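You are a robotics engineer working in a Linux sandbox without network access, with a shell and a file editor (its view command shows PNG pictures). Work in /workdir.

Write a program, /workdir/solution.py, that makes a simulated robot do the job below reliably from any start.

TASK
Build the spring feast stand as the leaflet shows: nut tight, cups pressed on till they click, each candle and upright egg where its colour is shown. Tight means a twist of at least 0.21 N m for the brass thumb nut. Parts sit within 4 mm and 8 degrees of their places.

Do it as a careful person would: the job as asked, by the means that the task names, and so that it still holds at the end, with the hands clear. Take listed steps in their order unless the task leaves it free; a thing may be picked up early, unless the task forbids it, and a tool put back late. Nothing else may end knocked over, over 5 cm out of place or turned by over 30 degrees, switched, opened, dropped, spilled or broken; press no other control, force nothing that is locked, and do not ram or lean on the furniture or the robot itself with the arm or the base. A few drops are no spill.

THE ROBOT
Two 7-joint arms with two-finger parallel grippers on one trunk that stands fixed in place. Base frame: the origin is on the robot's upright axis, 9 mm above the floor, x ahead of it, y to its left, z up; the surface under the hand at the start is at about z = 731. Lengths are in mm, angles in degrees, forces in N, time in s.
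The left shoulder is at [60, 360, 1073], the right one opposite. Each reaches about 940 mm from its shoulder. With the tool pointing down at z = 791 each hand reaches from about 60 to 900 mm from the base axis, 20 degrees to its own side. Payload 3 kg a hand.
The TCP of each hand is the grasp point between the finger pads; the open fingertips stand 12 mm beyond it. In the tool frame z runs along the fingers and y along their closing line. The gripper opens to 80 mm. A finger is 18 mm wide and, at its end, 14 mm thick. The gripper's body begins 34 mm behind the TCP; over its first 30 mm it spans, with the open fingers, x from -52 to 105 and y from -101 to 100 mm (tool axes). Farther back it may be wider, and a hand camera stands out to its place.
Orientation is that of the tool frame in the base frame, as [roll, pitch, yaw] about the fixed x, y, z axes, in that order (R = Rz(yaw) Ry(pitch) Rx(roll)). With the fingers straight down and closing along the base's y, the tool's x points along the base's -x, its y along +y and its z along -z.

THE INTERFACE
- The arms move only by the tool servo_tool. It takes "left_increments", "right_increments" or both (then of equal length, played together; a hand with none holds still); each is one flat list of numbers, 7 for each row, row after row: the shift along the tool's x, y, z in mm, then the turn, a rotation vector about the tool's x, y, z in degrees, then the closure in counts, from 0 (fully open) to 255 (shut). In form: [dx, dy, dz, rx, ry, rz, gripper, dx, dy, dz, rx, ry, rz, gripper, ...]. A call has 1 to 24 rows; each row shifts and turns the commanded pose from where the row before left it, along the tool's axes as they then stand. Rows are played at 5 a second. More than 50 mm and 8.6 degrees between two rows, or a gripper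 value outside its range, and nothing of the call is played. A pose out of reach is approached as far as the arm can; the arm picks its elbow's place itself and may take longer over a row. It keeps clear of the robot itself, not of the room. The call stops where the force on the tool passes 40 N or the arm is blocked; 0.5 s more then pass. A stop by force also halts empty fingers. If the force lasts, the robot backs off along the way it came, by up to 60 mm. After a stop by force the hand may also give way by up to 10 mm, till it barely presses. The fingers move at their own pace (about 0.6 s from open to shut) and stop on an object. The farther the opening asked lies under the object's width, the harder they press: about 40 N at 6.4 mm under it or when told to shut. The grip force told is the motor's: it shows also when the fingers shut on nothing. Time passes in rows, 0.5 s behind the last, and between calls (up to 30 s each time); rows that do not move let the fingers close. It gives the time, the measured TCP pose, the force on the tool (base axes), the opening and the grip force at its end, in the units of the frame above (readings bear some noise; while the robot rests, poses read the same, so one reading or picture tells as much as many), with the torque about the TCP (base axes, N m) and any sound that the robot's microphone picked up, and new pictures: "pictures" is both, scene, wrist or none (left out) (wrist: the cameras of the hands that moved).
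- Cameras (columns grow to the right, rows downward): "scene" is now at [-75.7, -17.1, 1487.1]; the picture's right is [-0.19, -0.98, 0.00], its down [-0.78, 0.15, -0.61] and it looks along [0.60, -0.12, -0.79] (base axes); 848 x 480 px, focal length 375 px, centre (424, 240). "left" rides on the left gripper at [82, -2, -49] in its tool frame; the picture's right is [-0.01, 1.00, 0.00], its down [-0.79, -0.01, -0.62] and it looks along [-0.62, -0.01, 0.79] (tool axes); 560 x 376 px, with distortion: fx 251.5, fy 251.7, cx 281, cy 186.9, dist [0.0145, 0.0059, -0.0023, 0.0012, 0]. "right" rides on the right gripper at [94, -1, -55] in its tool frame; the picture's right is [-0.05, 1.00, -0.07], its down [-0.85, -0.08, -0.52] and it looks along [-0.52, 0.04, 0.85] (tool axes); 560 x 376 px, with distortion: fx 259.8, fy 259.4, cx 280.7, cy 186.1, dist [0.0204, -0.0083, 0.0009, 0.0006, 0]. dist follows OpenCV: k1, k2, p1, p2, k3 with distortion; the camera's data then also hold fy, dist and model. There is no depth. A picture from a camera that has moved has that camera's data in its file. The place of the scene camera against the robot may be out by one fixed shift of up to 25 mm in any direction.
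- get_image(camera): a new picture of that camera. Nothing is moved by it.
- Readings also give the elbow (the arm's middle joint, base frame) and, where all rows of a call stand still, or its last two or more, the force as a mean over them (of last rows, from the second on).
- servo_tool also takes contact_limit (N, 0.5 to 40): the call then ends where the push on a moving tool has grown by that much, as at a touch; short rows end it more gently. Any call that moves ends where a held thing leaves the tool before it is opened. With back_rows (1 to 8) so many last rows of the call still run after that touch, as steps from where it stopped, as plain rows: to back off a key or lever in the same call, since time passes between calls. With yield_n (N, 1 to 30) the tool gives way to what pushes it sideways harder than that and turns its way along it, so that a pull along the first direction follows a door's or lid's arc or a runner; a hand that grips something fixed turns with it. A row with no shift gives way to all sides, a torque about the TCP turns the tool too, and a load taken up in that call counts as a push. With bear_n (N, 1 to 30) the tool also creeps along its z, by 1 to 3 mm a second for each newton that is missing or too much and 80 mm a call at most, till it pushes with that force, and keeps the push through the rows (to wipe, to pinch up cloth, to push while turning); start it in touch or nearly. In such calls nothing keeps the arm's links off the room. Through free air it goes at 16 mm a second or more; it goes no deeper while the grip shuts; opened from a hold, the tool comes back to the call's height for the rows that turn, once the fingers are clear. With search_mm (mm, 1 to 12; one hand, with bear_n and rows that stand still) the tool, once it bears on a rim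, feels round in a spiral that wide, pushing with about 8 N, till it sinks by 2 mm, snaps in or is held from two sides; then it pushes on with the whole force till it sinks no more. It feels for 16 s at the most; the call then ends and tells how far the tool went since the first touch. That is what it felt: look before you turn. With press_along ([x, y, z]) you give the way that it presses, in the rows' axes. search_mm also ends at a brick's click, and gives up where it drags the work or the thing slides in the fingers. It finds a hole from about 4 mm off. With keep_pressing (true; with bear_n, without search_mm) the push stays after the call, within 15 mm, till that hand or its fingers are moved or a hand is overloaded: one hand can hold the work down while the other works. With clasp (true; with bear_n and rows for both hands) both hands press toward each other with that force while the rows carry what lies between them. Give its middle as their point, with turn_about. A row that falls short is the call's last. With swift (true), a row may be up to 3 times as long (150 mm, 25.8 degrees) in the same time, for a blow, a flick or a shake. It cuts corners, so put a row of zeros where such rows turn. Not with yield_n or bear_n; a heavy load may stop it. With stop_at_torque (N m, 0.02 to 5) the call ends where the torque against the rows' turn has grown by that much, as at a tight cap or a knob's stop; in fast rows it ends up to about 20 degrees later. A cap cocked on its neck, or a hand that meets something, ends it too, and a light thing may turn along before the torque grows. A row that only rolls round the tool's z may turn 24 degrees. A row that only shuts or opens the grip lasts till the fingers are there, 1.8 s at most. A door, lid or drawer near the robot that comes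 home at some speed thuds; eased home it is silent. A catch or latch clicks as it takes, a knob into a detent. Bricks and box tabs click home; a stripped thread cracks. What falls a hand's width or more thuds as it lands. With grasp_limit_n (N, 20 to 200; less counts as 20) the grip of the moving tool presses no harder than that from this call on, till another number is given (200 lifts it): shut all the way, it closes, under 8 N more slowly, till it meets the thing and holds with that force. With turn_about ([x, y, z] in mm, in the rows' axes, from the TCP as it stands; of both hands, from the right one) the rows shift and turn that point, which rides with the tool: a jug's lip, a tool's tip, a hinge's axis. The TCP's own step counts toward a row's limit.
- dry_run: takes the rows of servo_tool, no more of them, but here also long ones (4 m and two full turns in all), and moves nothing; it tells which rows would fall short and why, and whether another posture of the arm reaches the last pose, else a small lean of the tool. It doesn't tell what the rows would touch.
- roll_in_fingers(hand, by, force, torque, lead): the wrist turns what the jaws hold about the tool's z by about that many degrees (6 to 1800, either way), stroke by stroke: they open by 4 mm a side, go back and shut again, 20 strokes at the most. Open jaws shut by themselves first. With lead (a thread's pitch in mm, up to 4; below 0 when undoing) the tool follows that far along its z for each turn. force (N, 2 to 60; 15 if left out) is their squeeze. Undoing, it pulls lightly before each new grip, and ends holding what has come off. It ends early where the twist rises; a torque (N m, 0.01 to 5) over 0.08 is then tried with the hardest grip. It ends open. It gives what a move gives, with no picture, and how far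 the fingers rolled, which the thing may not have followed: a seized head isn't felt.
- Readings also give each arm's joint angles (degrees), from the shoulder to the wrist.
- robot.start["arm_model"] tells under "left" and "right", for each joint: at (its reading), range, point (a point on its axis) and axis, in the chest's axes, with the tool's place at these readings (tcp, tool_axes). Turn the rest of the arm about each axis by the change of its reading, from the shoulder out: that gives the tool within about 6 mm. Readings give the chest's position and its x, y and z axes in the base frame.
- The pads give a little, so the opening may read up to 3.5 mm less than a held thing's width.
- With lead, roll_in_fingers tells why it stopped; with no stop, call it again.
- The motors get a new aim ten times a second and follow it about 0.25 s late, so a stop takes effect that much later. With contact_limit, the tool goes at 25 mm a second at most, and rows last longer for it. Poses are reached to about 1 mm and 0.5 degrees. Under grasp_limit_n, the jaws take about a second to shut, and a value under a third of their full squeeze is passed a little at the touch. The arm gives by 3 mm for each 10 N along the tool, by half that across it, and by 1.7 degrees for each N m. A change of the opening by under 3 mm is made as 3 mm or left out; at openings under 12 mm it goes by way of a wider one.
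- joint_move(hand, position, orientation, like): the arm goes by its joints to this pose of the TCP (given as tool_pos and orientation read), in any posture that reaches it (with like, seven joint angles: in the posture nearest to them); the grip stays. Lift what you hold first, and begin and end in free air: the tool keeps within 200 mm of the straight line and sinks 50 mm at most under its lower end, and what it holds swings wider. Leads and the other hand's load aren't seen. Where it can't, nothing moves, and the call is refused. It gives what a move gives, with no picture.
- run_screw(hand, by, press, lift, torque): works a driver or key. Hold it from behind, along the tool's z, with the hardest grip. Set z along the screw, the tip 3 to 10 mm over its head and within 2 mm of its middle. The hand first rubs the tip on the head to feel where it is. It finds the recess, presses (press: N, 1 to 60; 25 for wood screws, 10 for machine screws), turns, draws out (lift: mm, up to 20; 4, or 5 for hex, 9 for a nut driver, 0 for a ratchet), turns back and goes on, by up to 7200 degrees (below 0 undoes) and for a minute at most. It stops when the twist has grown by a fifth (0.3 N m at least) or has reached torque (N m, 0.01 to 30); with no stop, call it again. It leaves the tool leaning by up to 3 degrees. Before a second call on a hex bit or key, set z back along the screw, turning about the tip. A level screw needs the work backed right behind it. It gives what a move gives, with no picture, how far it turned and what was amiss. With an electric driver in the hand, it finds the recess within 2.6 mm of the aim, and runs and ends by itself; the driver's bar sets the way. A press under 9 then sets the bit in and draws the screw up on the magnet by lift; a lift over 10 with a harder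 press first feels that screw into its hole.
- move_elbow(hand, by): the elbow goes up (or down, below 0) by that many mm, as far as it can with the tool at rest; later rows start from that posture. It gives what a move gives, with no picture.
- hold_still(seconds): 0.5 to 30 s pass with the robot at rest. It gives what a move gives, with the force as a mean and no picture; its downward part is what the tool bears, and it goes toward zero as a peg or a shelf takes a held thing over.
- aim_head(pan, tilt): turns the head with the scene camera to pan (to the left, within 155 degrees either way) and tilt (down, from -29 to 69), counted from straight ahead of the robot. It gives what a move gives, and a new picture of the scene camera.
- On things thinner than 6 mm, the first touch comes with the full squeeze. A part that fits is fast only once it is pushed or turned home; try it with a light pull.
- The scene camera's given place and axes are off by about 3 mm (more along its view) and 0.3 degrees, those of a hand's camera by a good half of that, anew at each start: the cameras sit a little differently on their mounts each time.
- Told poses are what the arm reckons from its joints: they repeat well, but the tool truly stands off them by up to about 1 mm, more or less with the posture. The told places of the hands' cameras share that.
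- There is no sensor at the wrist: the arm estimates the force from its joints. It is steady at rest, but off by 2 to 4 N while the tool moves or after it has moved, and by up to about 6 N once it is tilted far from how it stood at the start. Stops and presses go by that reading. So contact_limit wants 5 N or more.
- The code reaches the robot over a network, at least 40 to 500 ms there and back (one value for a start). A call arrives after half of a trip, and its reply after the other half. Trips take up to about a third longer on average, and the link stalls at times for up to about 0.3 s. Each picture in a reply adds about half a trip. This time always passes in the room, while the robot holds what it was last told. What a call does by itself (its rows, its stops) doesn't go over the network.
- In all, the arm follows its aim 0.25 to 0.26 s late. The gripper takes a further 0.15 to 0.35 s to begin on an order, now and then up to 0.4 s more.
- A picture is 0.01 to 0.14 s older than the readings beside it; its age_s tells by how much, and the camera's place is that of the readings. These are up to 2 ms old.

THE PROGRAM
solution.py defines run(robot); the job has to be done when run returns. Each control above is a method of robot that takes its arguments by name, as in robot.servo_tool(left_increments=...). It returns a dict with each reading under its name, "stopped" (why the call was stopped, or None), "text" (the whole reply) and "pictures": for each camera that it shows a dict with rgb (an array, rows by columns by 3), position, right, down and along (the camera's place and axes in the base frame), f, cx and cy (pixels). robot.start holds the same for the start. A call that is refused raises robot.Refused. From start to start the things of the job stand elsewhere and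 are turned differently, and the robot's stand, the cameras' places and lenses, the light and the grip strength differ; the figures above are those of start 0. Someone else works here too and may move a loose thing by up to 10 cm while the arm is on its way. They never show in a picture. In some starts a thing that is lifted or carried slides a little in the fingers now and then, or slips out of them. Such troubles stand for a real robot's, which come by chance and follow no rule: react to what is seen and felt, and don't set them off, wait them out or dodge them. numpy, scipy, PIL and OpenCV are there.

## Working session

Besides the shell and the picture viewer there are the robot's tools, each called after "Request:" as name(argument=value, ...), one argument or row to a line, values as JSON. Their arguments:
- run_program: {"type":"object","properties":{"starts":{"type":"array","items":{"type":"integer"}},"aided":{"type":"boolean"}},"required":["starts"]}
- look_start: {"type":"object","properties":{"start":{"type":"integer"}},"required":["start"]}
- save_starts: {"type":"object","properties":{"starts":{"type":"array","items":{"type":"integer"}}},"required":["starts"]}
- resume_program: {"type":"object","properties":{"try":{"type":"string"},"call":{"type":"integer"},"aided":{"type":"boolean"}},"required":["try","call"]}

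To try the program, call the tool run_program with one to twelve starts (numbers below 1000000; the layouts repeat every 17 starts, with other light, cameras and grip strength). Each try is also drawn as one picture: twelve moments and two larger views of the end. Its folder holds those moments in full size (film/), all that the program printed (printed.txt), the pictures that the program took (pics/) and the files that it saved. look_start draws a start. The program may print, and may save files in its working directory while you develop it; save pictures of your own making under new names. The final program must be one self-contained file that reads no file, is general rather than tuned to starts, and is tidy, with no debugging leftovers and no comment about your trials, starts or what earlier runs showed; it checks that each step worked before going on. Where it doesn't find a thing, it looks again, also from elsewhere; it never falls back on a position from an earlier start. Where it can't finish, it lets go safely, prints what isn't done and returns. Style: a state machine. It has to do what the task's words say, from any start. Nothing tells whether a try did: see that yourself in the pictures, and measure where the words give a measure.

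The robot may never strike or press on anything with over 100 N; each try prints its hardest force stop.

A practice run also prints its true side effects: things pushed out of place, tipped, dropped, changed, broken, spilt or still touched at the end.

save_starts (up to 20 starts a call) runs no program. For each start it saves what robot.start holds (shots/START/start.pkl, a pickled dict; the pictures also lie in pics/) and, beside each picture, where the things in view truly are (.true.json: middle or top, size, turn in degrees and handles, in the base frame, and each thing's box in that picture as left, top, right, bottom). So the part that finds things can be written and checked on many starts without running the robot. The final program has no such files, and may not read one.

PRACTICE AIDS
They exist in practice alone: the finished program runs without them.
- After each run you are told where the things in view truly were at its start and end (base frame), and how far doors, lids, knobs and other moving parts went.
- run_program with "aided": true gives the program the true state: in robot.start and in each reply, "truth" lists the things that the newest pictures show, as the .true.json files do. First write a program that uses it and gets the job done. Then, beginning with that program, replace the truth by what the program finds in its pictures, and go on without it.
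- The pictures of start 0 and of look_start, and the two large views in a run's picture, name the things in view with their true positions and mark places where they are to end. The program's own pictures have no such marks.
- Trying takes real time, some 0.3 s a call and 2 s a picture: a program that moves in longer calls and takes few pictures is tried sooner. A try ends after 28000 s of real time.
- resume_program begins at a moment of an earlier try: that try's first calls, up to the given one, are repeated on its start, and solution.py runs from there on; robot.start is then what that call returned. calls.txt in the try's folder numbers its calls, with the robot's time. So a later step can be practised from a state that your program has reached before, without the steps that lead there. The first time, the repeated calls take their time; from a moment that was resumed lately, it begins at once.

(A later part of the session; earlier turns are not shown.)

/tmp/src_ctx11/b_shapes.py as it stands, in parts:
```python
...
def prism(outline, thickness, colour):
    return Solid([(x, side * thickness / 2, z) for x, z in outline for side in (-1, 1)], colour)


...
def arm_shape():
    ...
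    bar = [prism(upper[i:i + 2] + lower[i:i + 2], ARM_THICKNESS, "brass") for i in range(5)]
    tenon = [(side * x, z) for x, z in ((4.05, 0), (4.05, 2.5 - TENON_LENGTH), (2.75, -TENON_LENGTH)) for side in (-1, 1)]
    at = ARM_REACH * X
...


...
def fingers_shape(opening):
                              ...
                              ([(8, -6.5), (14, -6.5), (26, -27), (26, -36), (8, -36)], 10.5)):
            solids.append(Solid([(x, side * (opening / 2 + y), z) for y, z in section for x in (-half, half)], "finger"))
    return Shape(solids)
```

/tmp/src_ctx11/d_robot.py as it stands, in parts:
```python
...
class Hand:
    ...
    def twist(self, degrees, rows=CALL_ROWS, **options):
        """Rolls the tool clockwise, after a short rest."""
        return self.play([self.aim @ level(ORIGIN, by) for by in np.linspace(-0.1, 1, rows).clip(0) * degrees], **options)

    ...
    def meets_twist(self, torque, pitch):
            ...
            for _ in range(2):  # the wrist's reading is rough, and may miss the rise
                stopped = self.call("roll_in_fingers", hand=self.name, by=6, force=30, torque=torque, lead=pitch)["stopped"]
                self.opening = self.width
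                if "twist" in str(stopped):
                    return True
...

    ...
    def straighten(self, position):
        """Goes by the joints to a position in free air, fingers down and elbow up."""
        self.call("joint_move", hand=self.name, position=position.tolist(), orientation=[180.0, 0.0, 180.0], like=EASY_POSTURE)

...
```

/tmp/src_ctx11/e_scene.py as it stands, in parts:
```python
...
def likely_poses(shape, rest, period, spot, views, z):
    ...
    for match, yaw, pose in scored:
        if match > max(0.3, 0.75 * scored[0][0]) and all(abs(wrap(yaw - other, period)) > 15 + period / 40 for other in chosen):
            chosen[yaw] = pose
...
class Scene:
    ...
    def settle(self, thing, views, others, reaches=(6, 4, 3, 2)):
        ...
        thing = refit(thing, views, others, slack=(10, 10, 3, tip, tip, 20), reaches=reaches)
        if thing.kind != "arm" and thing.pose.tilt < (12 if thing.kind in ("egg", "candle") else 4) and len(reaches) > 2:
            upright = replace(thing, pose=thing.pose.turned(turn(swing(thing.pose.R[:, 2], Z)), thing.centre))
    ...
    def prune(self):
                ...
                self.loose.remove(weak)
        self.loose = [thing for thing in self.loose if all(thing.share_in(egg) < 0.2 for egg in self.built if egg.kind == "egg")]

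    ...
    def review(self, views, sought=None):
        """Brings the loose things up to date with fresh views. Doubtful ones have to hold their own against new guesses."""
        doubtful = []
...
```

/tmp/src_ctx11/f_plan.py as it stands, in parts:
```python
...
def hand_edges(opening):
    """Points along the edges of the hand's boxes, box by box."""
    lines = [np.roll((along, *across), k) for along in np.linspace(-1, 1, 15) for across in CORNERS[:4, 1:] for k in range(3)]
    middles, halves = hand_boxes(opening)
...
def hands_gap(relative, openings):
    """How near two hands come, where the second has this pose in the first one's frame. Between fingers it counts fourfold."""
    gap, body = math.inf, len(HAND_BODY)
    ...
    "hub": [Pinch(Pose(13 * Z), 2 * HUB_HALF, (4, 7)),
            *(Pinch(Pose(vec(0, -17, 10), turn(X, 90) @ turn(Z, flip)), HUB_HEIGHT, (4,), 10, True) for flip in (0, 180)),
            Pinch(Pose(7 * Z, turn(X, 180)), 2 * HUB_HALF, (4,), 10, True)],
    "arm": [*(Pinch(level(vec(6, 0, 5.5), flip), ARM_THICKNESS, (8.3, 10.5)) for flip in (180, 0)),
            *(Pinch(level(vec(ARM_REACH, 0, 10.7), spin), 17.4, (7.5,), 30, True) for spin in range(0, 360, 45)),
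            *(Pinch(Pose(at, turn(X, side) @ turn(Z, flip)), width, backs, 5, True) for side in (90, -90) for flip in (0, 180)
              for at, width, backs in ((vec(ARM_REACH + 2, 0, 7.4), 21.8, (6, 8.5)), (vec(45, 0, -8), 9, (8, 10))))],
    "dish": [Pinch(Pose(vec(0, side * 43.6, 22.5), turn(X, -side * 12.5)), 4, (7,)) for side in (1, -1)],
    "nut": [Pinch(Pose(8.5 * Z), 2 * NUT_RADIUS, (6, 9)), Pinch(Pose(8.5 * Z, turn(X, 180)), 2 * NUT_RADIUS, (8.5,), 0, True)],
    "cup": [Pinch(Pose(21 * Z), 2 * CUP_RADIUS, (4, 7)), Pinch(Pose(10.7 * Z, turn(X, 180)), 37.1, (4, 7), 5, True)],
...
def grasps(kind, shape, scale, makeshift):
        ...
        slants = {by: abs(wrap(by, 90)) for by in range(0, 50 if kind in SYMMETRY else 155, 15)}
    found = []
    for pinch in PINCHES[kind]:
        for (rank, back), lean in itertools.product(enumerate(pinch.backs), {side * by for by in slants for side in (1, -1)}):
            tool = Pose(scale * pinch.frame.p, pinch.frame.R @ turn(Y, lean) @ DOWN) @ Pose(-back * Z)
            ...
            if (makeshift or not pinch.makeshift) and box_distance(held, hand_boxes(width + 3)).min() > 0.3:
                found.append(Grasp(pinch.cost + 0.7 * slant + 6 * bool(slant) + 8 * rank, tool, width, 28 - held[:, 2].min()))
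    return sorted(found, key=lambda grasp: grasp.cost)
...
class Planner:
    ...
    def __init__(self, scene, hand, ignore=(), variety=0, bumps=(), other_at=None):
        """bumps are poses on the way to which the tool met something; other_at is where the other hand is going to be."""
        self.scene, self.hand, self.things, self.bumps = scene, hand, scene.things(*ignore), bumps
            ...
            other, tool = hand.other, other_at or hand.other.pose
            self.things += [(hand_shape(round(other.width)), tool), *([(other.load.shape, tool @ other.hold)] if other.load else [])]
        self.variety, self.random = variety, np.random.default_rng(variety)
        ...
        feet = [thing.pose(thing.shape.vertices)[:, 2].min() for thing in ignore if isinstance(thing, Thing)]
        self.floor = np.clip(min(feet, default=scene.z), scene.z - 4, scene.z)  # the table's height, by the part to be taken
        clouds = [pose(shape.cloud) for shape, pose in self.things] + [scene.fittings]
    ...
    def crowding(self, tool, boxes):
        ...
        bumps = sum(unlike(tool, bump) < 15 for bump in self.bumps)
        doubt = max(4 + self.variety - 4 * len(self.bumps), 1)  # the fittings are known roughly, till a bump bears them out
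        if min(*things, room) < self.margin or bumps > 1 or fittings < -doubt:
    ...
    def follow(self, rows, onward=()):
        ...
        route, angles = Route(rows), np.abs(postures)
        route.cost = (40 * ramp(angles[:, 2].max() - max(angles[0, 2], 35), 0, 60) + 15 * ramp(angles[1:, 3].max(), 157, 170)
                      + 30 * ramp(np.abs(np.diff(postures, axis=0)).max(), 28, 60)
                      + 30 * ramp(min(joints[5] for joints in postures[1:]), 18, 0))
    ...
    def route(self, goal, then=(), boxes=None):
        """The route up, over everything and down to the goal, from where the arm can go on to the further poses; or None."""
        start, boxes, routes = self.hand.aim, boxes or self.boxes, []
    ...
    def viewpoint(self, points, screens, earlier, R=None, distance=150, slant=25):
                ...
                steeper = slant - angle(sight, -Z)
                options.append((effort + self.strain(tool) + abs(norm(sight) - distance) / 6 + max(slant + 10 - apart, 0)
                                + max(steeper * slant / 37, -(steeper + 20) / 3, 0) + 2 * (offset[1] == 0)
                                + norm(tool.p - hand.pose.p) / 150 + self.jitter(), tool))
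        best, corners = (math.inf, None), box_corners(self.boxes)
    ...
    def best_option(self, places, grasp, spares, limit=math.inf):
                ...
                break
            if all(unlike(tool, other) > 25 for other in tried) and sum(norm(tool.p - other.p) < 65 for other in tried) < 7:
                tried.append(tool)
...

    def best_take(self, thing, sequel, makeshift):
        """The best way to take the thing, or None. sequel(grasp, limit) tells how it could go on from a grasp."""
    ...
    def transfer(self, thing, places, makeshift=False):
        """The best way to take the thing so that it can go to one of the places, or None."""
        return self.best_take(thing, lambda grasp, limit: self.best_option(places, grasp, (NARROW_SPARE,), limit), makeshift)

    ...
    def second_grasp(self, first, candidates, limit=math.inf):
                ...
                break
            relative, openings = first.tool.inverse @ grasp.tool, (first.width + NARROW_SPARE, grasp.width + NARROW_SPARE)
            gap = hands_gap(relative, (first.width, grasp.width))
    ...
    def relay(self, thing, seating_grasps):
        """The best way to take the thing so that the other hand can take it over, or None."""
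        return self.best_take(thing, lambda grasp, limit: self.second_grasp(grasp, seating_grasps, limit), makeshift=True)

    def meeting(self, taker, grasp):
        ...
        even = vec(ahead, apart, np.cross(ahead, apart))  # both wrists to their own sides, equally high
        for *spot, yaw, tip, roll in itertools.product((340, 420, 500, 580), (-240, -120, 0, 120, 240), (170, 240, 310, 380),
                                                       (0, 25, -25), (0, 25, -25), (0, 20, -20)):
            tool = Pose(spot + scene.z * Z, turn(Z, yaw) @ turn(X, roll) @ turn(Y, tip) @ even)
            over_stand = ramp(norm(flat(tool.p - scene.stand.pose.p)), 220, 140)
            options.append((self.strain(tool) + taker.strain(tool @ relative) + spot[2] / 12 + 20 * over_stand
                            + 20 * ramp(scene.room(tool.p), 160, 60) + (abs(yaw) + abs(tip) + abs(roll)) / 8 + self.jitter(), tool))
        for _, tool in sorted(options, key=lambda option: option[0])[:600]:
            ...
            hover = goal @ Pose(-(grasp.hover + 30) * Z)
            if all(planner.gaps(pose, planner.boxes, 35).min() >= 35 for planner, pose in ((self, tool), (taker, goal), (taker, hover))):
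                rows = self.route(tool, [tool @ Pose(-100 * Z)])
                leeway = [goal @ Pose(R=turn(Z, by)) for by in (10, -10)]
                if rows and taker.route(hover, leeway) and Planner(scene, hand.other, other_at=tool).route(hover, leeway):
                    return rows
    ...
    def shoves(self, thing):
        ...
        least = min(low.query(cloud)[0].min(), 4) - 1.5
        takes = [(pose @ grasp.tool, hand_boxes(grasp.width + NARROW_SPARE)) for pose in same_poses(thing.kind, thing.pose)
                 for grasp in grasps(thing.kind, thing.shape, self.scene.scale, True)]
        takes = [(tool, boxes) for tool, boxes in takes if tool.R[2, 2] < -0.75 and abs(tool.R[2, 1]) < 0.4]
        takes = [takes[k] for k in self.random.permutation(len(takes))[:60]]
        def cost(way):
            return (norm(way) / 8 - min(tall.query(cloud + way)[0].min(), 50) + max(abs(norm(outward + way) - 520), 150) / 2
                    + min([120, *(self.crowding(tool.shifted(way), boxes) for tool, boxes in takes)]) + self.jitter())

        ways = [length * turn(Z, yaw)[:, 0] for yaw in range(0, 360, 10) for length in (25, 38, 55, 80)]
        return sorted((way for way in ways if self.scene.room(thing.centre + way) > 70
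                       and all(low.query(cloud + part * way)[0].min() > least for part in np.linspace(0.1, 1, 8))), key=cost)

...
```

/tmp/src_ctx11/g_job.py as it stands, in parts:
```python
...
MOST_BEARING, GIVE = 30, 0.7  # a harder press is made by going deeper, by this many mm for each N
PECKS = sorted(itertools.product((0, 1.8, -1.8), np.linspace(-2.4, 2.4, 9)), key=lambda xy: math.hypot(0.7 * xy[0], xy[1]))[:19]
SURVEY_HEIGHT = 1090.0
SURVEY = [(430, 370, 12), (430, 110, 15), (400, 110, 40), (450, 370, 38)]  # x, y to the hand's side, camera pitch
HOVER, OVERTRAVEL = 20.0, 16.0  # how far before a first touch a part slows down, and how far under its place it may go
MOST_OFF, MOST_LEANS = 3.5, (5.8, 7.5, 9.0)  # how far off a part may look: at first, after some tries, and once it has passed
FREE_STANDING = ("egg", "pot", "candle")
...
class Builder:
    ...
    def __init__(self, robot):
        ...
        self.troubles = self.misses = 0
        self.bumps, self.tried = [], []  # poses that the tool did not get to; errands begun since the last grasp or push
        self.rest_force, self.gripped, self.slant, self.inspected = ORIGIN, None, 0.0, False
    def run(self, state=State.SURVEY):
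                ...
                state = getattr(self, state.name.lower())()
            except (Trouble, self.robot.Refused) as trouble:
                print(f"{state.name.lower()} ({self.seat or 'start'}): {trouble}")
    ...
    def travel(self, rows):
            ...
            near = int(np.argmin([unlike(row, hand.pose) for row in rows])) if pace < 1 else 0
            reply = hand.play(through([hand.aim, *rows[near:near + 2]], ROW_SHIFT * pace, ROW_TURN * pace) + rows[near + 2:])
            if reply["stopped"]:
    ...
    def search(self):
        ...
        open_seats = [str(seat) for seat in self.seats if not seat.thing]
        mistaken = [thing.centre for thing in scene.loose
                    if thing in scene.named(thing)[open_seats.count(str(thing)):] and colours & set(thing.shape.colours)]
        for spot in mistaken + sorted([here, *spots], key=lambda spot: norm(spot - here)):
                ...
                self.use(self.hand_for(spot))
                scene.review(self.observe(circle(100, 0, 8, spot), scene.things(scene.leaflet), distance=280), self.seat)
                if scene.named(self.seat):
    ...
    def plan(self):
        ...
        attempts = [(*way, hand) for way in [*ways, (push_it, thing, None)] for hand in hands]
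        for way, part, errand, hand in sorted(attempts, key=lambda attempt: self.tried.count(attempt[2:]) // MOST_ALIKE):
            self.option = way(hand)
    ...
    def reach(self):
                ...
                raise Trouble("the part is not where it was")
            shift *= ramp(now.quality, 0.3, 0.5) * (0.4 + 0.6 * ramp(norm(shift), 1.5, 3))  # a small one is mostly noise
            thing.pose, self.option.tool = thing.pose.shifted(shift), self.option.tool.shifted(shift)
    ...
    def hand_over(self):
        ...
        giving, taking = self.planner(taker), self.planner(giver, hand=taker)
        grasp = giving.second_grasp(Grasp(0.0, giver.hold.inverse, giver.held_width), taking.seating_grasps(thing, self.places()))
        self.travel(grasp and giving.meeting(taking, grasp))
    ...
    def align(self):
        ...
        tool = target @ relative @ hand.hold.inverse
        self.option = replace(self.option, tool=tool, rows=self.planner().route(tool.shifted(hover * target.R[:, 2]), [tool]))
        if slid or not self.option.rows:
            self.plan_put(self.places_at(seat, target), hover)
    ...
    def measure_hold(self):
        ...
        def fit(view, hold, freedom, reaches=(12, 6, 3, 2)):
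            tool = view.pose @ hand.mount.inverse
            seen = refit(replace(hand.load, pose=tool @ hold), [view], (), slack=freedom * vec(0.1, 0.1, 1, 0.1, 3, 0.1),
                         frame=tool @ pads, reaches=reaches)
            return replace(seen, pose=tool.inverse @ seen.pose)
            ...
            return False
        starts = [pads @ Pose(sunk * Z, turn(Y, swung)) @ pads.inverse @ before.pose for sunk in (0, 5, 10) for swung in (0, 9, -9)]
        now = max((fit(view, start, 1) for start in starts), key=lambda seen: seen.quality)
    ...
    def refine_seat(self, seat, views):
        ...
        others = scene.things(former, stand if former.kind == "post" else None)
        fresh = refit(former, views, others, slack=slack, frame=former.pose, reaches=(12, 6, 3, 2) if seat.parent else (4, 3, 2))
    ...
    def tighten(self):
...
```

```bash
cd /workdir && cat > /tmp/wrap.py <<'EOF'
import sys; sys.path.insert(0,'/workdir/dev')
from ed import sub
B='src/b_shapes.py';D='src/d_robot.py';E='src/e_scene.py';F='src/f_plan.py';G='src/g_job.py'
def brk(f,left,right,indent):
    sub(f,left+' '+right,left+'\n'+' '*indent+right)
brk(B,"(2.75, -TENON_LENGTH))","for side in (-1, 1)]",13)
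sub(B,'''            solids.append(Solid([(x, side * (opening / 2 + y), z) for y, z in section for x in (-half, half)], "finger"))''',
'''            corners = [(x, side * (opening / 2 + y), z) for y, z in section for x in (-half, half)]
            solids.append(Solid(corners, "finger"))''')
sub(D,'''        return self.play([self.aim @ level(ORIGIN, by) for by in np.linspace(-0.1, 1, rows).clip(0) * degrees], **options)''',
'''        rolls = np.linspace(-0.1, 1, rows).clip(0) * degrees
        return self.play([self.aim @ level(ORIGIN, by) for by in rolls], **options)''')
sub(D,'''                stopped = self.call("roll_in_fingers", hand=self.name, by=6, force=30, torque=torque, lead=pitch)["stopped"]
                self.opening = self.width
                if "twist" in str(stopped):''','''                reply = self.call("roll_in_fingers", hand=self.name, by=6, force=30, torque=torque, lead=pitch)
                self.opening = self.width
                if "twist" in str(reply["stopped"]):''')
brk(D,"orientation=[180.0, 0.0, 180.0],","like=EASY_POSTURE)",18)
sub(E,'''        if match > max(0.3, 0.75 * scored[0][0]) and all(abs(wrap(yaw - other, period)) > 15 + period / 40 for other in chosen):''',
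'''        distinct = all(abs(wrap(yaw - other, period)) > 15 + period / 40 for other in chosen)
        if match > max(0.3, 0.75 * scored[0][0]) and distinct:''')
sub(E,'''        if thing.kind != "arm" and thing.pose.tilt < (12 if thing.kind in ("egg", "candle") else 4) and len(reaches) > 2:''',
'''        standing = thing.kind != "arm" and thing.pose.tilt < (12 if thing.kind in ("egg", "candle") else 4)
        if standing and len(reaches) > 2:''')
sub(E,'''        self.loose = [thing for thing in self.loose if all(thing.share_in(egg) < 0.2 for egg in self.built if egg.kind == "egg")]''',
'''        eggs = [thing for thing in self.built if thing.kind == "egg"]
        self.loose = [thing for thing in self.loose if all(thing.share_in(egg) < 0.2 for egg in eggs)]''')
sub(E,'"""Brings the loose things up to date with fresh views. Doubtful ones have to hold their own against new guesses."""',
      '"""Brings the loose things up to date with fresh views. Doubtful ones compete with new guesses."""')
brk(F,"for along in np.linspace(-1, 1, 15)","for across in CORNERS[:4, 1:]",13)
sub(F,'''    """How near two hands come, where the second has this pose in the first one's frame. Between fingers it counts fourfold."""''',
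'''    """How near two hands come, with the second at this pose from the first. Between fingers it counts fourfold."""''')
sub(F,'''            *(Pinch(Pose(vec(0, -17, 10), turn(X, 90) @ turn(Z, flip)), HUB_HEIGHT, (4,), 10, True) for flip in (0, 180)),''',
'''            *(Pinch(Pose(vec(0, -17, 10), turn(X, 90) @ turn(Z, flip)), HUB_HEIGHT, (4,), 10, True)
              for flip in (0, 180)),''')
sub(F,'''width, backs, 5, True) for side in (90, -90) for flip in (0, 180)
''','''width, backs, 5, True)
              for side in (90, -90) for flip in (0, 180)
''')
brk(F,"2 * NUT_RADIUS, (6, 9)),","Pinch(Pose(8.5 * Z, turn(X, 180))",12)
sub(F,'''    found = []
    for pinch in PINCHES[kind]:
        for (rank, back), lean in itertools.product(enumerate(pinch.backs), {side * by for by in slants for side in (1, -1)}):''',
'''    found, leans = [], {side * by for by in slants for side in (1, -1)}
    for pinch in PINCHES[kind]:
        for (rank, back), lean in itertools.product(enumerate(pinch.backs), leans):''')
sub(F,'''                found.append(Grasp(pinch.cost + 0.7 * slant + 6 * bool(slant) + 8 * rank, tool, width, 28 - held[:, 2].min()))''',
'''                cost = pinch.cost + 0.7 * slant + 6 * bool(slant) + 8 * rank
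                found.append(Grasp(cost, tool, width, 28 - held[:, 2].min()))''')
sub(F,'''        """bumps are poses on the way to which the tool met something; other_at is where the other hand is going to be."""''',
'''        """bumps are poses before which the tool met something; other_at is where the other hand is going to be."""''')
sub(F,'''            self.things += [(hand_shape(round(other.width)), tool), *([(other.load.shape, tool @ other.hold)] if other.load else [])]''',
'''            self.things.append((hand_shape(round(other.width)), tool))
            if other.load:
                self.things.append((other.load.shape, tool @ other.hold))''')
sub(F,"# the table's height, by the part to be taken","# by the part to be taken")
sub(F,'''        doubt = max(4 + self.variety - 4 * len(self.bumps), 1)  # the fittings are known roughly, till a bump bears them out''',
'''        doubt = max(4 + self.variety - 4 * len(self.bumps), 1)  # about the fittings, till a bump bears them out''')
sub(F,'''        route.cost = (40 * ramp(angles[:, 2].max() - max(angles[0, 2], 35), 0, 60) + 15 * ramp(angles[1:, 3].max(), 157, 170)''',
'''        route.cost = (40 * ramp(angles[:, 2].max() - max(angles[0, 2], 35), 0, 60)
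                      + 15 * ramp(angles[1:, 3].max(), 157, 170)''')
sub(F,'"""The route up, over everything and down to the goal, from where the arm can go on to the further poses; or None."""',
      '"""The route up, over everything and down to the goal, which lets the arm go on as then says; or None."""')
sub(F,'''                options.append((effort + self.strain(tool) + abs(norm(sight) - distance) / 6 + max(slant + 10 - apart, 0)
                                + max(steeper * slant / 37, -(steeper + 20) / 3, 0) + 2 * (offset[1] == 0)
                                + norm(tool.p - hand.pose.p) / 150 + self.jitter(), tool))''',
'''                cost = (effort + self.strain(tool) + abs(norm(sight) - distance) / 6 + max(slant + 10 - apart, 0)
                        + max(steeper * slant / 37, -(steeper + 20) / 3, 0) + 2 * (offset[1] == 0)
                        + norm(tool.p - hand.pose.p) / 150 + self.jitter())
                options.append((cost, tool))''')
sub(F,'''            if all(unlike(tool, other) > 25 for other in tried) and sum(norm(tool.p - other.p) < 65 for other in tried) < 7:''',
'''            tried_nearby = sum(norm(tool.p - other.p) < 65 for other in tried)
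            if all(unlike(tool, other) > 25 for other in tried) and tried_nearby < 7:''')
sub(F,'''        return self.best_take(thing, lambda grasp, limit: self.best_option(places, grasp, (NARROW_SPARE,), limit), makeshift)''',
'''        return self.best_take(thing, makeshift,
                              lambda grasp, limit: self.best_option(places, grasp, (NARROW_SPARE,), limit))''')
sub(F,'''        return self.best_take(thing, lambda grasp, limit: self.second_grasp(grasp, seating_grasps, limit), makeshift=True)''',
'''        return self.best_take(thing, True, lambda grasp, limit: self.second_grasp(grasp, seating_grasps, limit))''')
sub(F,"def best_take(self, thing, sequel, makeshift):","def best_take(self, thing, makeshift, sequel):")
sub(F,'''            relative, openings = first.tool.inverse @ grasp.tool, (first.width + NARROW_SPARE, grasp.width + NARROW_SPARE)''',
'''            relative = first.tool.inverse @ grasp.tool
            openings = first.width + NARROW_SPARE, grasp.width + NARROW_SPARE''')
sub(F,'''        for *spot, yaw, tip, roll in itertools.product((340, 420, 500, 580), (-240, -120, 0, 120, 240), (170, 240, 310, 380),
                                                       (0, 25, -25), (0, 25, -25), (0, 20, -20)):''',
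'''        spots = itertools.product((340, 420, 500, 580), (-240, -120, 0, 120, 240), (170, 240, 310, 380))
        for spot, yaw, tip, roll in itertools.product(spots, (0, 25, -25), (0, 25, -25), (0, 20, -20)):''')
sub(F,'''            options.append((self.strain(tool) + taker.strain(tool @ relative) + spot[2] / 12 + 20 * over_stand
                            + 20 * ramp(scene.room(tool.p), 160, 60) + (abs(yaw) + abs(tip) + abs(roll)) / 8 + self.jitter(), tool))''',
'''            cost = (self.strain(tool) + taker.strain(tool @ relative) + spot[2] / 12 + 20 * over_stand
                    + 20 * ramp(scene.room(tool.p), 160, 60) + (abs(yaw) + abs(tip) + abs(roll)) / 8 + self.jitter())
            options.append((cost, tool))''')
sub(F,'''            if all(planner.gaps(pose, planner.boxes, 35).min() >= 35 for planner, pose in ((self, tool), (taker, goal), (taker, hover))):''',
'''            if all(planner.gaps(pose, planner.boxes, 35).min() >= 35
                   for planner, pose in ((self, tool), (taker, goal), (taker, hover))):''')
sub(F,'''                if rows and taker.route(hover, leeway) and Planner(scene, hand.other, other_at=tool).route(hover, leeway):''',
'''                if (rows and taker.route(hover, leeway)
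                        and Planner(scene, hand.other, other_at=tool).route(hover, leeway)):''')
sub(F,'''        takes = [(pose @ grasp.tool, hand_boxes(grasp.width + NARROW_SPARE)) for pose in same_poses(thing.kind, thing.pose)
''','''        takes = [(pose @ grasp.tool, hand_boxes(grasp.width + NARROW_SPARE))
                 for pose in same_poses(thing.kind, thing.pose)
''')
sub(F,'''            return (norm(way) / 8 - min(tall.query(cloud + way)[0].min(), 50) + max(abs(norm(outward + way) - 520), 150) / 2
''','''            return (norm(way) / 8 - min(tall.query(cloud + way)[0].min(), 50)
                    + max(abs(norm(outward + way) - 520), 150) / 2
''')
sub(F,'''        return sorted((way for way in ways if self.scene.room(thing.centre + way) > 70
                       and all(low.query(cloud + part * way)[0].min() > least for part in np.linspace(0.1, 1, 8))), key=cost)''',
'''        free = [way for way in ways if self.scene.room(thing.centre + way) > 70
                and all(low.query(cloud + part * way)[0].min() > least for part in np.linspace(0.1, 1, 8))]
        return sorted(free, key=cost)''')
brk(G,"np.linspace(-2.4, 2.4, 9)),","key=lambda xy",15)
sub(G,'''MOST_OFF, MOST_LEANS = 3.5, (5.8, 7.5, 9.0)  # how far off a part may look: at first, after some tries, and once it has passed''',
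'''MOST_OFF = 3.5  # how far from its place a part may look
MOST_LEANS = (5.8, 7.5, 9.0)  # and how far leant: at first, after some tries, and once it has passed''')
sub(G,'''        self.bumps, self.tried = [], []  # poses that the tool did not get to; errands begun since the last grasp or push''',
'''        self.bumps = []  # poses that the tool did not get to
        self.tried = []  # errands begun since the last grasp or push''')
sub(G,'''            reply = hand.play(through([hand.aim, *rows[near:near + 2]], ROW_SHIFT * pace, ROW_TURN * pace) + rows[near + 2:])''',
'''            lead = through([hand.aim, *rows[near:near + 2]], ROW_SHIFT * pace, ROW_TURN * pace)
            reply = hand.play(lead + rows[near + 2:])''')
sub(G,'''        mistaken = [thing.centre for thing in scene.loose
                    if thing in scene.named(thing)[open_seats.count(str(thing)):] and colours & set(thing.shape.colours)]''',
'''        surplus = [thing for thing in scene.loose if thing in scene.named(thing)[open_seats.count(str(thing)):]]
        mistaken = [thing.centre for thing in surplus if colours & set(thing.shape.colours)]''')
sub(G,'''                scene.review(self.observe(circle(100, 0, 8, spot), scene.things(scene.leaflet), distance=280), self.seat)''',
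'''                views = self.observe(circle(100, 0, 8, spot), scene.things(scene.leaflet), distance=280)
                scene.review(views, self.seat)''')
sub(G,'''        for way, part, errand, hand in sorted(attempts, key=lambda attempt: self.tried.count(attempt[2:]) // MOST_ALIKE):''',
'''        attempts.sort(key=lambda attempt: self.tried.count(attempt[2:]) // MOST_ALIKE)
        for way, part, errand, hand in attempts:''')
sub(G,"# a small one is mostly noise","# a small one is noise")
sub(G,'''        grasp = giving.second_grasp(Grasp(0.0, giver.hold.inverse, giver.held_width), taking.seating_grasps(thing, self.places()))''',
'''        first = Grasp(0.0, giver.hold.inverse, giver.held_width)
        grasp = giving.second_grasp(first, taking.seating_grasps(thing, self.places()))''')
sub(G,'''        self.option = replace(self.option, tool=tool, rows=self.planner().route(tool.shifted(hover * target.R[:, 2]), [tool]))
        if slid or not self.option.rows:''','''        rows = self.planner().route(tool.shifted(hover * target.R[:, 2]), [tool])
        self.option = replace(self.option, tool=tool, rows=rows)
        if slid or not rows:''')
sub(G,'''            seen = refit(replace(hand.load, pose=tool @ hold), [view], (), slack=freedom * vec(0.1, 0.1, 1, 0.1, 3, 0.1),
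                         frame=tool @ pads, reaches=reaches)''','''            seen = refit(replace(hand.load, pose=tool @ hold), [view], (),
                         slack=freedom * vec(0.1, 0.1, 1, 0.1, 3, 0.1), frame=tool @ pads, reaches=reaches)''')
brk(G,"@ pads.inverse @ before.pose","for sunk in",18)
sub(G,'''        fresh = refit(former, views, others, slack=slack, frame=former.pose, reaches=(12, 6, 3, 2) if seat.parent else (4, 3, 2))''',
'''        reaches = (12, 6, 3, 2) if seat.parent else (4, 3, 2)
        fresh = refit(former, views, others, slack=slack, frame=former.pose, reaches=reaches)''')
sub(G,"# let go nearer to upright than its cup, it settles on its foot and not against the wall","# let go nearer to upright than its cup, it settles on its foot, not on the wall")
sub(G,'''            if stalled:
                if hand.meets_twist(NUT_TWIST, NUT_PITCH) or stalls > 1:  # unpressed, the stand may give before that twist''',
'''            if stalled:  # unpressed, the light stand may give before the twist shows; then a second stall has to tell
                if hand.meets_twist(NUT_TWIST, NUT_PITCH) or stalls > 1:''')
sub(G,'''        seen = max((refit(replace(thing, pose=pose), views, self.scene.things(thing), slack=slack, frame=Pose(pose(joint)))''',
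'''        others = self.scene.things(thing)
        seen = max((refit(replace(thing, pose=pose), views, others, slack=slack, frame=Pose(pose(joint)))''')
sub(G,'''        sideways = {"count": 3, "distance": 180, "slant": 55} if seat.kind == "egg" else {}  # only so its band shows its lean''',
'''        sideways = SIDE_VIEWS if seat.kind == "egg" else {}''')
sub(G,'''HOVER, OVERTRAVEL =''','''SIDE_VIEWS = {"count": 3, "distance": 180, "slant": 55}  # only in these does an egg's band show its lean
HOVER, OVERTRAVEL =''')
EOF
python3 /tmp/wrap.py && awk 'length>120 {print FILENAME":"FNR": "$0}' src/*.py; grep -n "best_take" -r dev src | grep -v "\.pyc"; grep -n "def things" -A8 src/e_scene.py; grep -n "def refit" -A14 src/*.py; cat dev/hook.py
```

```text
src/f_plan.py:440:                 tool = Pose(flat(thing.centre - 6 * R[:, 2]) + (foot + max(share * height, 2) - (box_corners(fingers) @ R[2]).min()) * Z, R)
src/f_plan.py:441:                 while thing.shape.contains(thing.pose.local(tool.p)) or box_distance(tool.local(cloud), fingers).min() < 3:
src/f_plan.py:336:    def best_take(self, thing, makeshift, sequel):
src/f_plan.py:352:        return self.best_take(thing, makeshift,
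src/f_plan.py:381:        return self.best_take(thing, True, lambda grasp, limit: self.second_grasp(grasp, seating_grasps, limit))
247:    def things(self, *but):
248-        return [t for t in (self.stand, self.leaflet, *self.built, *self.loose) if t not in but]
249-
250-    def room(self, points, front=0.0):
251-        """How far inside the table's outline the points are, with the front edge moved out by that much."""
252-        xy = self.table.local(points)[..., :2]
253-        return np.minimum(xy - self.bounds[0] + (front, 0), self.bounds[1] - xy).min(-1)
254-
255-    def rescale(self, pose, factor):
src/e_scene.py:190:def refit(thing, views, others, **options):
src/e_scene.py-191-    """The thing as fitted anew to the views, judged by its edges and its colour."""
src/e_scene.py-192-    fit = fit_shape(thing.shape, thing.pose, views, others, **options)
src/e_scene.py-193-    match = colour_match(thing.shape, fit.pose, views, others)
src/e_scene.py-194-    quality = fit.support * float(ramp(match, 0.1, 0.65) * ramp(fit.length, 20, 60))
src/e_scene.py-195-    return replace(thing, pose=fit.pose, quality=quality, evidence=quality ** 2 * fit.length)
src/e_scene.py-196-
src/e_scene.py-197-
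src/e_scene.py-198-def resting(shape, R, foot):
src/e_scene.py-199-    """The pose in which the shape, turned by R, stands over this point."""
src/e_scene.py-200-    return Pose(foot - flat(R @ shape.centre) - (shape.vertices @ R[2]).min() * Z, R)
src/e_scene.py-201-
src/e_scene.py-202-
src/e_scene.py-203-def likely_poses(shape, rest, period, spot, views, z):
src/e_scene.py-204-    """Resting poses near the spot that the colours speak for."""


# ================= dev instrumentation
import pickle, time, traceback, builtins
np.set_printoptions(precision=1,suppress=True,linewidth=200)
_LOG=open('log.txt','w'); _N=[0]; _T0=time.time(); _TR={}; _PICS=[]
def log(*a): builtins.print(*a,file=_LOG,flush=True)
def print(*a): log('!!',*a); str(a[0]).startswith(('Not d','The feast')) and builtins.print(str(a[0])[:40])
def P_(p): return '(%.1f %.1f %.1f)'%tuple(p)
class _Robot:
    def __init__(s,r): s.r=r; s.start=r.start; s.Refused=r.Refused
    def __getattr__(s,name):
        def f(**k):
            _N[0]+=1; r=getattr(s.r,name)(**k); h=k.get('hand') or k.get('camera') or ('left' if 'left_increments' in k else 'right')
            if name=='get_image':
                log('   #%d pic'%_N[0]); r['pictures'][h]['n']=_N[0]; _TR['now']=r.get('truth') or []
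            elif name!='dry_run':
                ex={a[:25]:str(b)[:50] for a,b in r.items() if 'allow' not in a and not a.startswith(('left_','right_','chest','head','stopped in','stops so')) and a not in('text','pictures','truth','time_s') and b is not None}
                log('   #%d'%_N[0],h[0],name[:5],len(k.get(h+'_increments',()))//7,*[f'{a[:6]}={b}' for a,b in k.items() if 'incre' not in a and a not in('hand','turn_about','position','orientation','like','keep_pressing')],P_(r[h+'_tool_pos']),'F(%.0f %.0f %.0f)'%tuple(r[h+'_wrist_force']),'M',r[h+'_moment'][2],'w',r[h+'_gripper_width'],'j3 %.0f j7 %.0f'%(r[h+'_joint angles'][2],r[h+'_joint angles'][6]),ex or '')
            return r
        return f
_vi=View.__init__
def _vinit(s,picture,*a,**k): _vi(s,picture,*a,**k); s.n=picture.get('n')
View.__init__=_vinit
View.__getstate__=lambda s:{**{k:v for k,v in s.__dict__.items() if k not in('raw','rgb','hsv','covered','darkness')},'maps':{}}
Shape.__getstate__=lambda s:{k:v for k,v in s.__dict__.items() if k not in('cloud',)}
Solid.__getstate__=lambda s:{k:v for k,v in s.__dict__.items() if k not in('hull','planes')}
Hand.__getstate__=Builder.__getstate__=lambda s:{k:({a:b for a,b in v.items() if a not in('pictures','rgb')} if k in('readings','lens') else v) for k,v in s.__dict__.items() if k!='robot'}
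class _Pk(pickle.Pickler):
    def persistent_id(s,o): return o.__name__ if isinstance(o,type) and globals().get(o.__name__) is o and o.__module__==Pose.__module__ else None
class _Un(pickle.Unpickler):
    def persistent_load(s,n): return globals()[n]
_fs=fit_shape; _FITS=[]; _QUIET=[0]
def fit_shape(shape,pose,views,others=(),*a,**k):
    f=_fs(shape,pose,views,others,*a,**k)
    if not _QUIET[0]:
        F=k.get('frame') or Pose(); _FITS.append((shape,pose,[__import__('copy').copy(v) for v in views],[tuple(o) for o in others],a,k,f))
        for v in _FITS[-1][2]: v.in_front=list(v.in_front)
        _slim()
        log('  fit%d r%.0f'%(len(_FITS)-1,shape.radius),[v.n for v in views],'d',P_((f.pose.p-pose.p)@F.R),'rot',P_(turn_vector(f.pose.R@pose.R.T)@F.R),'sup %.2f len %.0f'%(f.support,f.length))
    return f
def _quiet(cls,name):
    o=getattr(cls,name)
    def f(*a,**k):
        _QUIET[0]+=1
        try: return o(*a,**k)
        finally: _QUIET[0]-=1
    setattr(cls,name,f)
for _n in('__init__','detect','review'): _quiet(Scene,_n)
for _n in('measure_hold','sight'): _quiet(Builder,_n)
def _keep(t,views,others):
    _FITS.append((t.shape,t.pose,[__import__('copy').copy(v) for v in views],[tuple(o) for o in others],(),{},Fit(t.pose,t.quality,0))); _FITS[-1][5].update(kind=t.kind,colour=t.colour,truth=_TR.get('now'))
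    for v in _FITS[-1][2]: v.in_front=list(v.in_front)[:1]
    _slim(); return len(_FITS)-1
def _slim():
    for v in _FITS[-1][2]: v.__dict__=v.__getstate__()
_mh=Builder.measure_hold; _sg=Builder.sight; _rf=refit; _Q=[]
def refit(*a,**k):
    t=_rf(*a,**k); _Q.append(t); del _Q[:-12]; return t
def _mh2(s):
    h=s.hand; T=h.pose; old=h.hold; p0=h.load.pose; ref=s.gripped; del _Q[:]; r=_mh(s); e0=_true(replace(h.load,pose=p0),T.R); h.load.pose=T@h.hold
    log('  hold',h.load,'ref',ref.n,'q',*['%.2f'%t.quality for t in _Q],'prior',e0,*(['SLID',P_(h.hold(h.load.shape.centre)-old(h.load.shape.centre)),'r%.1f'%turn_vector(h.hold.R@old.R.T)[1],'now',_true(h.load,T.R)] if r else [])); return r
def _sg2(s,seat,views):
    t,ok=_sg(s,seat,views); I=seat.ideal(s.scene.stand); log('  sight',seat,'fit%d'%_keep(t,views,s.scene.things(seat.thing)),ok,'q%.2f off'%t.quality,P_(seat.pose(s.scene.stand).local(t.pose.p)),'ideal',P_(I.local(t.pose.p)),'tilt %.1f'%t.pose.tilt,_true(t)); _FITS[-1][5].update(place=seat.pose(s.scene.stand),released=seat.thing.pose); return t,ok
Builder.measure_hold=_mh2; Builder.sight=_sg2
def _true(t,R=np.eye(3)):
    m=[x for x in _TR.get('now',()) if t.kind in x['name'].replace('candle arm','arm').replace('candle cup','cup').replace('walnut','') and (t.colour or '') in x['name']]
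    if not m: return ''
    x=min(m,key=lambda x:norm(x['centre']-t.centre)); return 'err'+P_((t.centre-x['centre'])@R)+' tilt %.0f/%d dyaw %.0f'%(t.pose.tilt,x['tilt'],wrap(t.pose.yaw-x['yaw'],SYMMETRY.get(t.kind,1)))
def _wrap(name):
    o=getattr(Builder,name)
    def f(s):
        if name in('choose','align','recover','inspect','press','tighten','plan','hand_over'):
            with open(f'state{_N[0]:04d}_{name}.pkl','wb') as fh: _Pk(fh).dump(s)
        if globals().get('STOP') and STOP(s,name): return State.END
        log(name.upper(),s.seat or '','#%d t%.0f'%(_N[0],time.time()-_T0)); r=o(s)
        if name in('plan',): t=s.thing; log('  =',t,P_(t.centre),'tilt %.1f q %.2f'%(t.pose.tilt,t.quality),_true(t),'| %s cost %.0f lean %.0f spin %.0f'%(s.errand and s.errand.name,s.option.cost,180-s.option.tool.tilt,spin_of(s.option.tool.R)) if s.option else '')
        if name=='read_leaflet': log('  stand',P_(s.scene.stand.pose.p),'yaw %.1f scale %.4f'%(s.scene.stand.pose.yaw,s.scene.scale),[x.colour for x in s.seats if x.colour],len(s.scene.loose))
        return r
    setattr(Builder,name,f)
for _s in State:
    if _s is not State.END: _wrap(_s.name.lower())
_ntw=Builder.feel_nut
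def _nuttruth(s):
    s.hand.picture(); T=_TR['now']; n=[x for x in T if 'thumb' in x['name']]; t=[x for x in T if 'stand' in x['name']]
    return 'nut yaw %d z %s stand yaw %d at %s'%(wrap(n[0]['yaw']-t[0]['yaw']),n[0]['centre'][2],t[0]['yaw'],t[0]['centre']) if n and t else ''
def _ntw2(s,top):
    r=_ntw(s,top); log('  twist top %.2f over seat %.2f'%(r,r-s.seat.pose(s.scene.stand)(s.scene.scale*NUT_HEIGHT*Z)[2]),_nuttruth(s) if globals().get('NUTT') else ''); return r
Builder.feel_nut=_ntw2
_pl=Hand.play
def _pl2(s,poses,**k):
    j0=j=s.joints; low=abs(j[5]); hi=j[3]
    for p in poses:
        if j is not None: j=s.linkage.solve(j,p)
        if j is not None: low=min(low,abs(j[5])); hi=max(hi,j[3])
    r=_pl(s,poses,**k)
    if not r['stopped'] and 'bear_n' not in k and (j is None or np.abs(j-s.joints).max()>12): log('  posture from',j0.round(),'pred',None if j is None else j.round(),'real',s.joints.round(),'min j6 %.0f max j4 %.0f rows %d'%(low,hi,len(poses)))
    return r
Hand.play=_pl2
def run(robot):
    R=_Robot(robot)
    try:
        if globals().get('RESUME'):
            import re,json,glob,os
            B=_Un(open(RESUME,'rb')).load(); B.robot=R; rd=dict(robot.start); d=os.path.dirname(RESUME); n,name=re.search(r'state(\d+)_(\w+)\.pkl',RESUME).groups(); _N[0]=int(n)
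            for h in B.hands:
                f=sorted(glob.glob('/workdir/runs/*_'+d.split('_')[-1]+f'/pics/000_{h.name}.png'))[0]; h.lens=json.load(open(f[:-4]+'.json')); h.lens['rgb']=cv2.imread(f); h.robot=R; h.readings=rd
            B.hands[0].other,B.hands[1].other=B.hands[::-1]; B.__dict__.setdefault('slant',0.0); B.__dict__.setdefault('bumps',[]); B.__dict__.setdefault('tried',[]); [h.__dict__.setdefault('parked',()) for h in B.hands]; B.scene.__dict__.setdefault('jolted',False); globals().get('PREP') and PREP(B)
            B.run(State[name.upper()])
        else:
            if robot.start.get('truth'):
                try: R.aim_head(pan=150,tilt=0)
                except robot.Refused as e: log('!! aim_head',e); _N[0]-=1
            Builder(R).run()
    except Exception: log(traceback.format_exc()); builtins.print(traceback.format_exc()[-500:])
    finally:
        with open('fits.pkl','wb') as fh: _Pk(fh).dump(_FITS)
```

```bash
cd /workdir && cat > /tmp/wrap2.py <<'EOF'
import sys; sys.path.insert(0,'/workdir/dev')
from ed import sub
F='src/f_plan.py';G='src/g_job.py'
sub(F,'''                tool = Pose(flat(thing.centre - 6 * R[:, 2]) + (foot + max(share * height, 2) - (box_corners(fingers) @ R[2]).min()) * Z, R)
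                while thing.shape.contains(thing.pose.local(tool.p)) or box_distance(tool.local(cloud), fingers).min() < 3:
''','''                z = foot + max(share * height, 2) - (box_corners(fingers) @ R[2]).min()
                tool = Pose(flat(thing.centre - 6 * R[:, 2]) + z * Z, R)
                while (thing.shape.contains(thing.pose.local(tool.p))
                       or box_distance(tool.local(cloud), fingers).min() < 3):
''')
sub(G,"except (Trouble, self.robot.Refused) as trouble:","except (Trouble, self.robot.Refused, ValueError) as trouble:  # the last from a fit with nothing to go by")
EOF
python3 /tmp/wrap2.py && awk 'length>120 {print FILENAME":"FNR": "$0}' src/*.py; ./mk final
```

```text
(no output)
```

```bash
cd /workdir && ./mk "" && cat dev/sum.sh dev/fin.py
```

```text
#!/bin/bash
# dev/sum.sh RUN : troubles per start
cd /workdir; for r in runs/$1_*; do n=${r##*start}; echo "== $n L$((n%17)) calls $(wc -l < $r/calls.txt) jm $(grep -c ' joint ' $r/log.txt) post $(grep -c '^  posture' $r/log.txt) slid $(grep -c SLID $r/log.txt) $(grep -o '^SET_ASIDE\|^PUSH\|^HAND_OVER' $r/log.txt | sort | uniq -c | tr -s ' \n' ' ') $(grep '^  twist' $r/log.txt | tail -1) $(grep -o "'heard': '[^']*'" $r/log.txt | grep -v snap | sort | uniq -c | tr -s ' \n' ' ')"; grep '^!!\|Error' $r/log.txt | grep -v 'aim_head\|is built' | cut -c4-90 | uniq -c | head -${2:-10} | sed 's/^ *//'; done
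"""true end state from the last truth seen per thing"""
import sys,re,glob
for d in sorted(sum((glob.glob(f'/workdir/runs/{a}_*') for a in sys.argv[1:]),[])):
    L=open(d+'/log.txt').read(); last={}
    for m in re.finditer(r'  sight (pot|\w+ egg|\w+ candle) fit\d+ (\w+) q([\d.]+) .*? tilt ([\d.]+) ?(?:err.*tilt \d+/(\d+))?',L): last[m[1]]=m
    print(d.split('start')[1],'built' if 'is built' in L else 'FAILED','INSPECT' in L,' '.join('%s%.0f/%s'%(k.split()[-1][0],float(m[4]),m[5]) for k,m in last.items()),'minq',min([m[3] for m in last.values()] or [0]))
```

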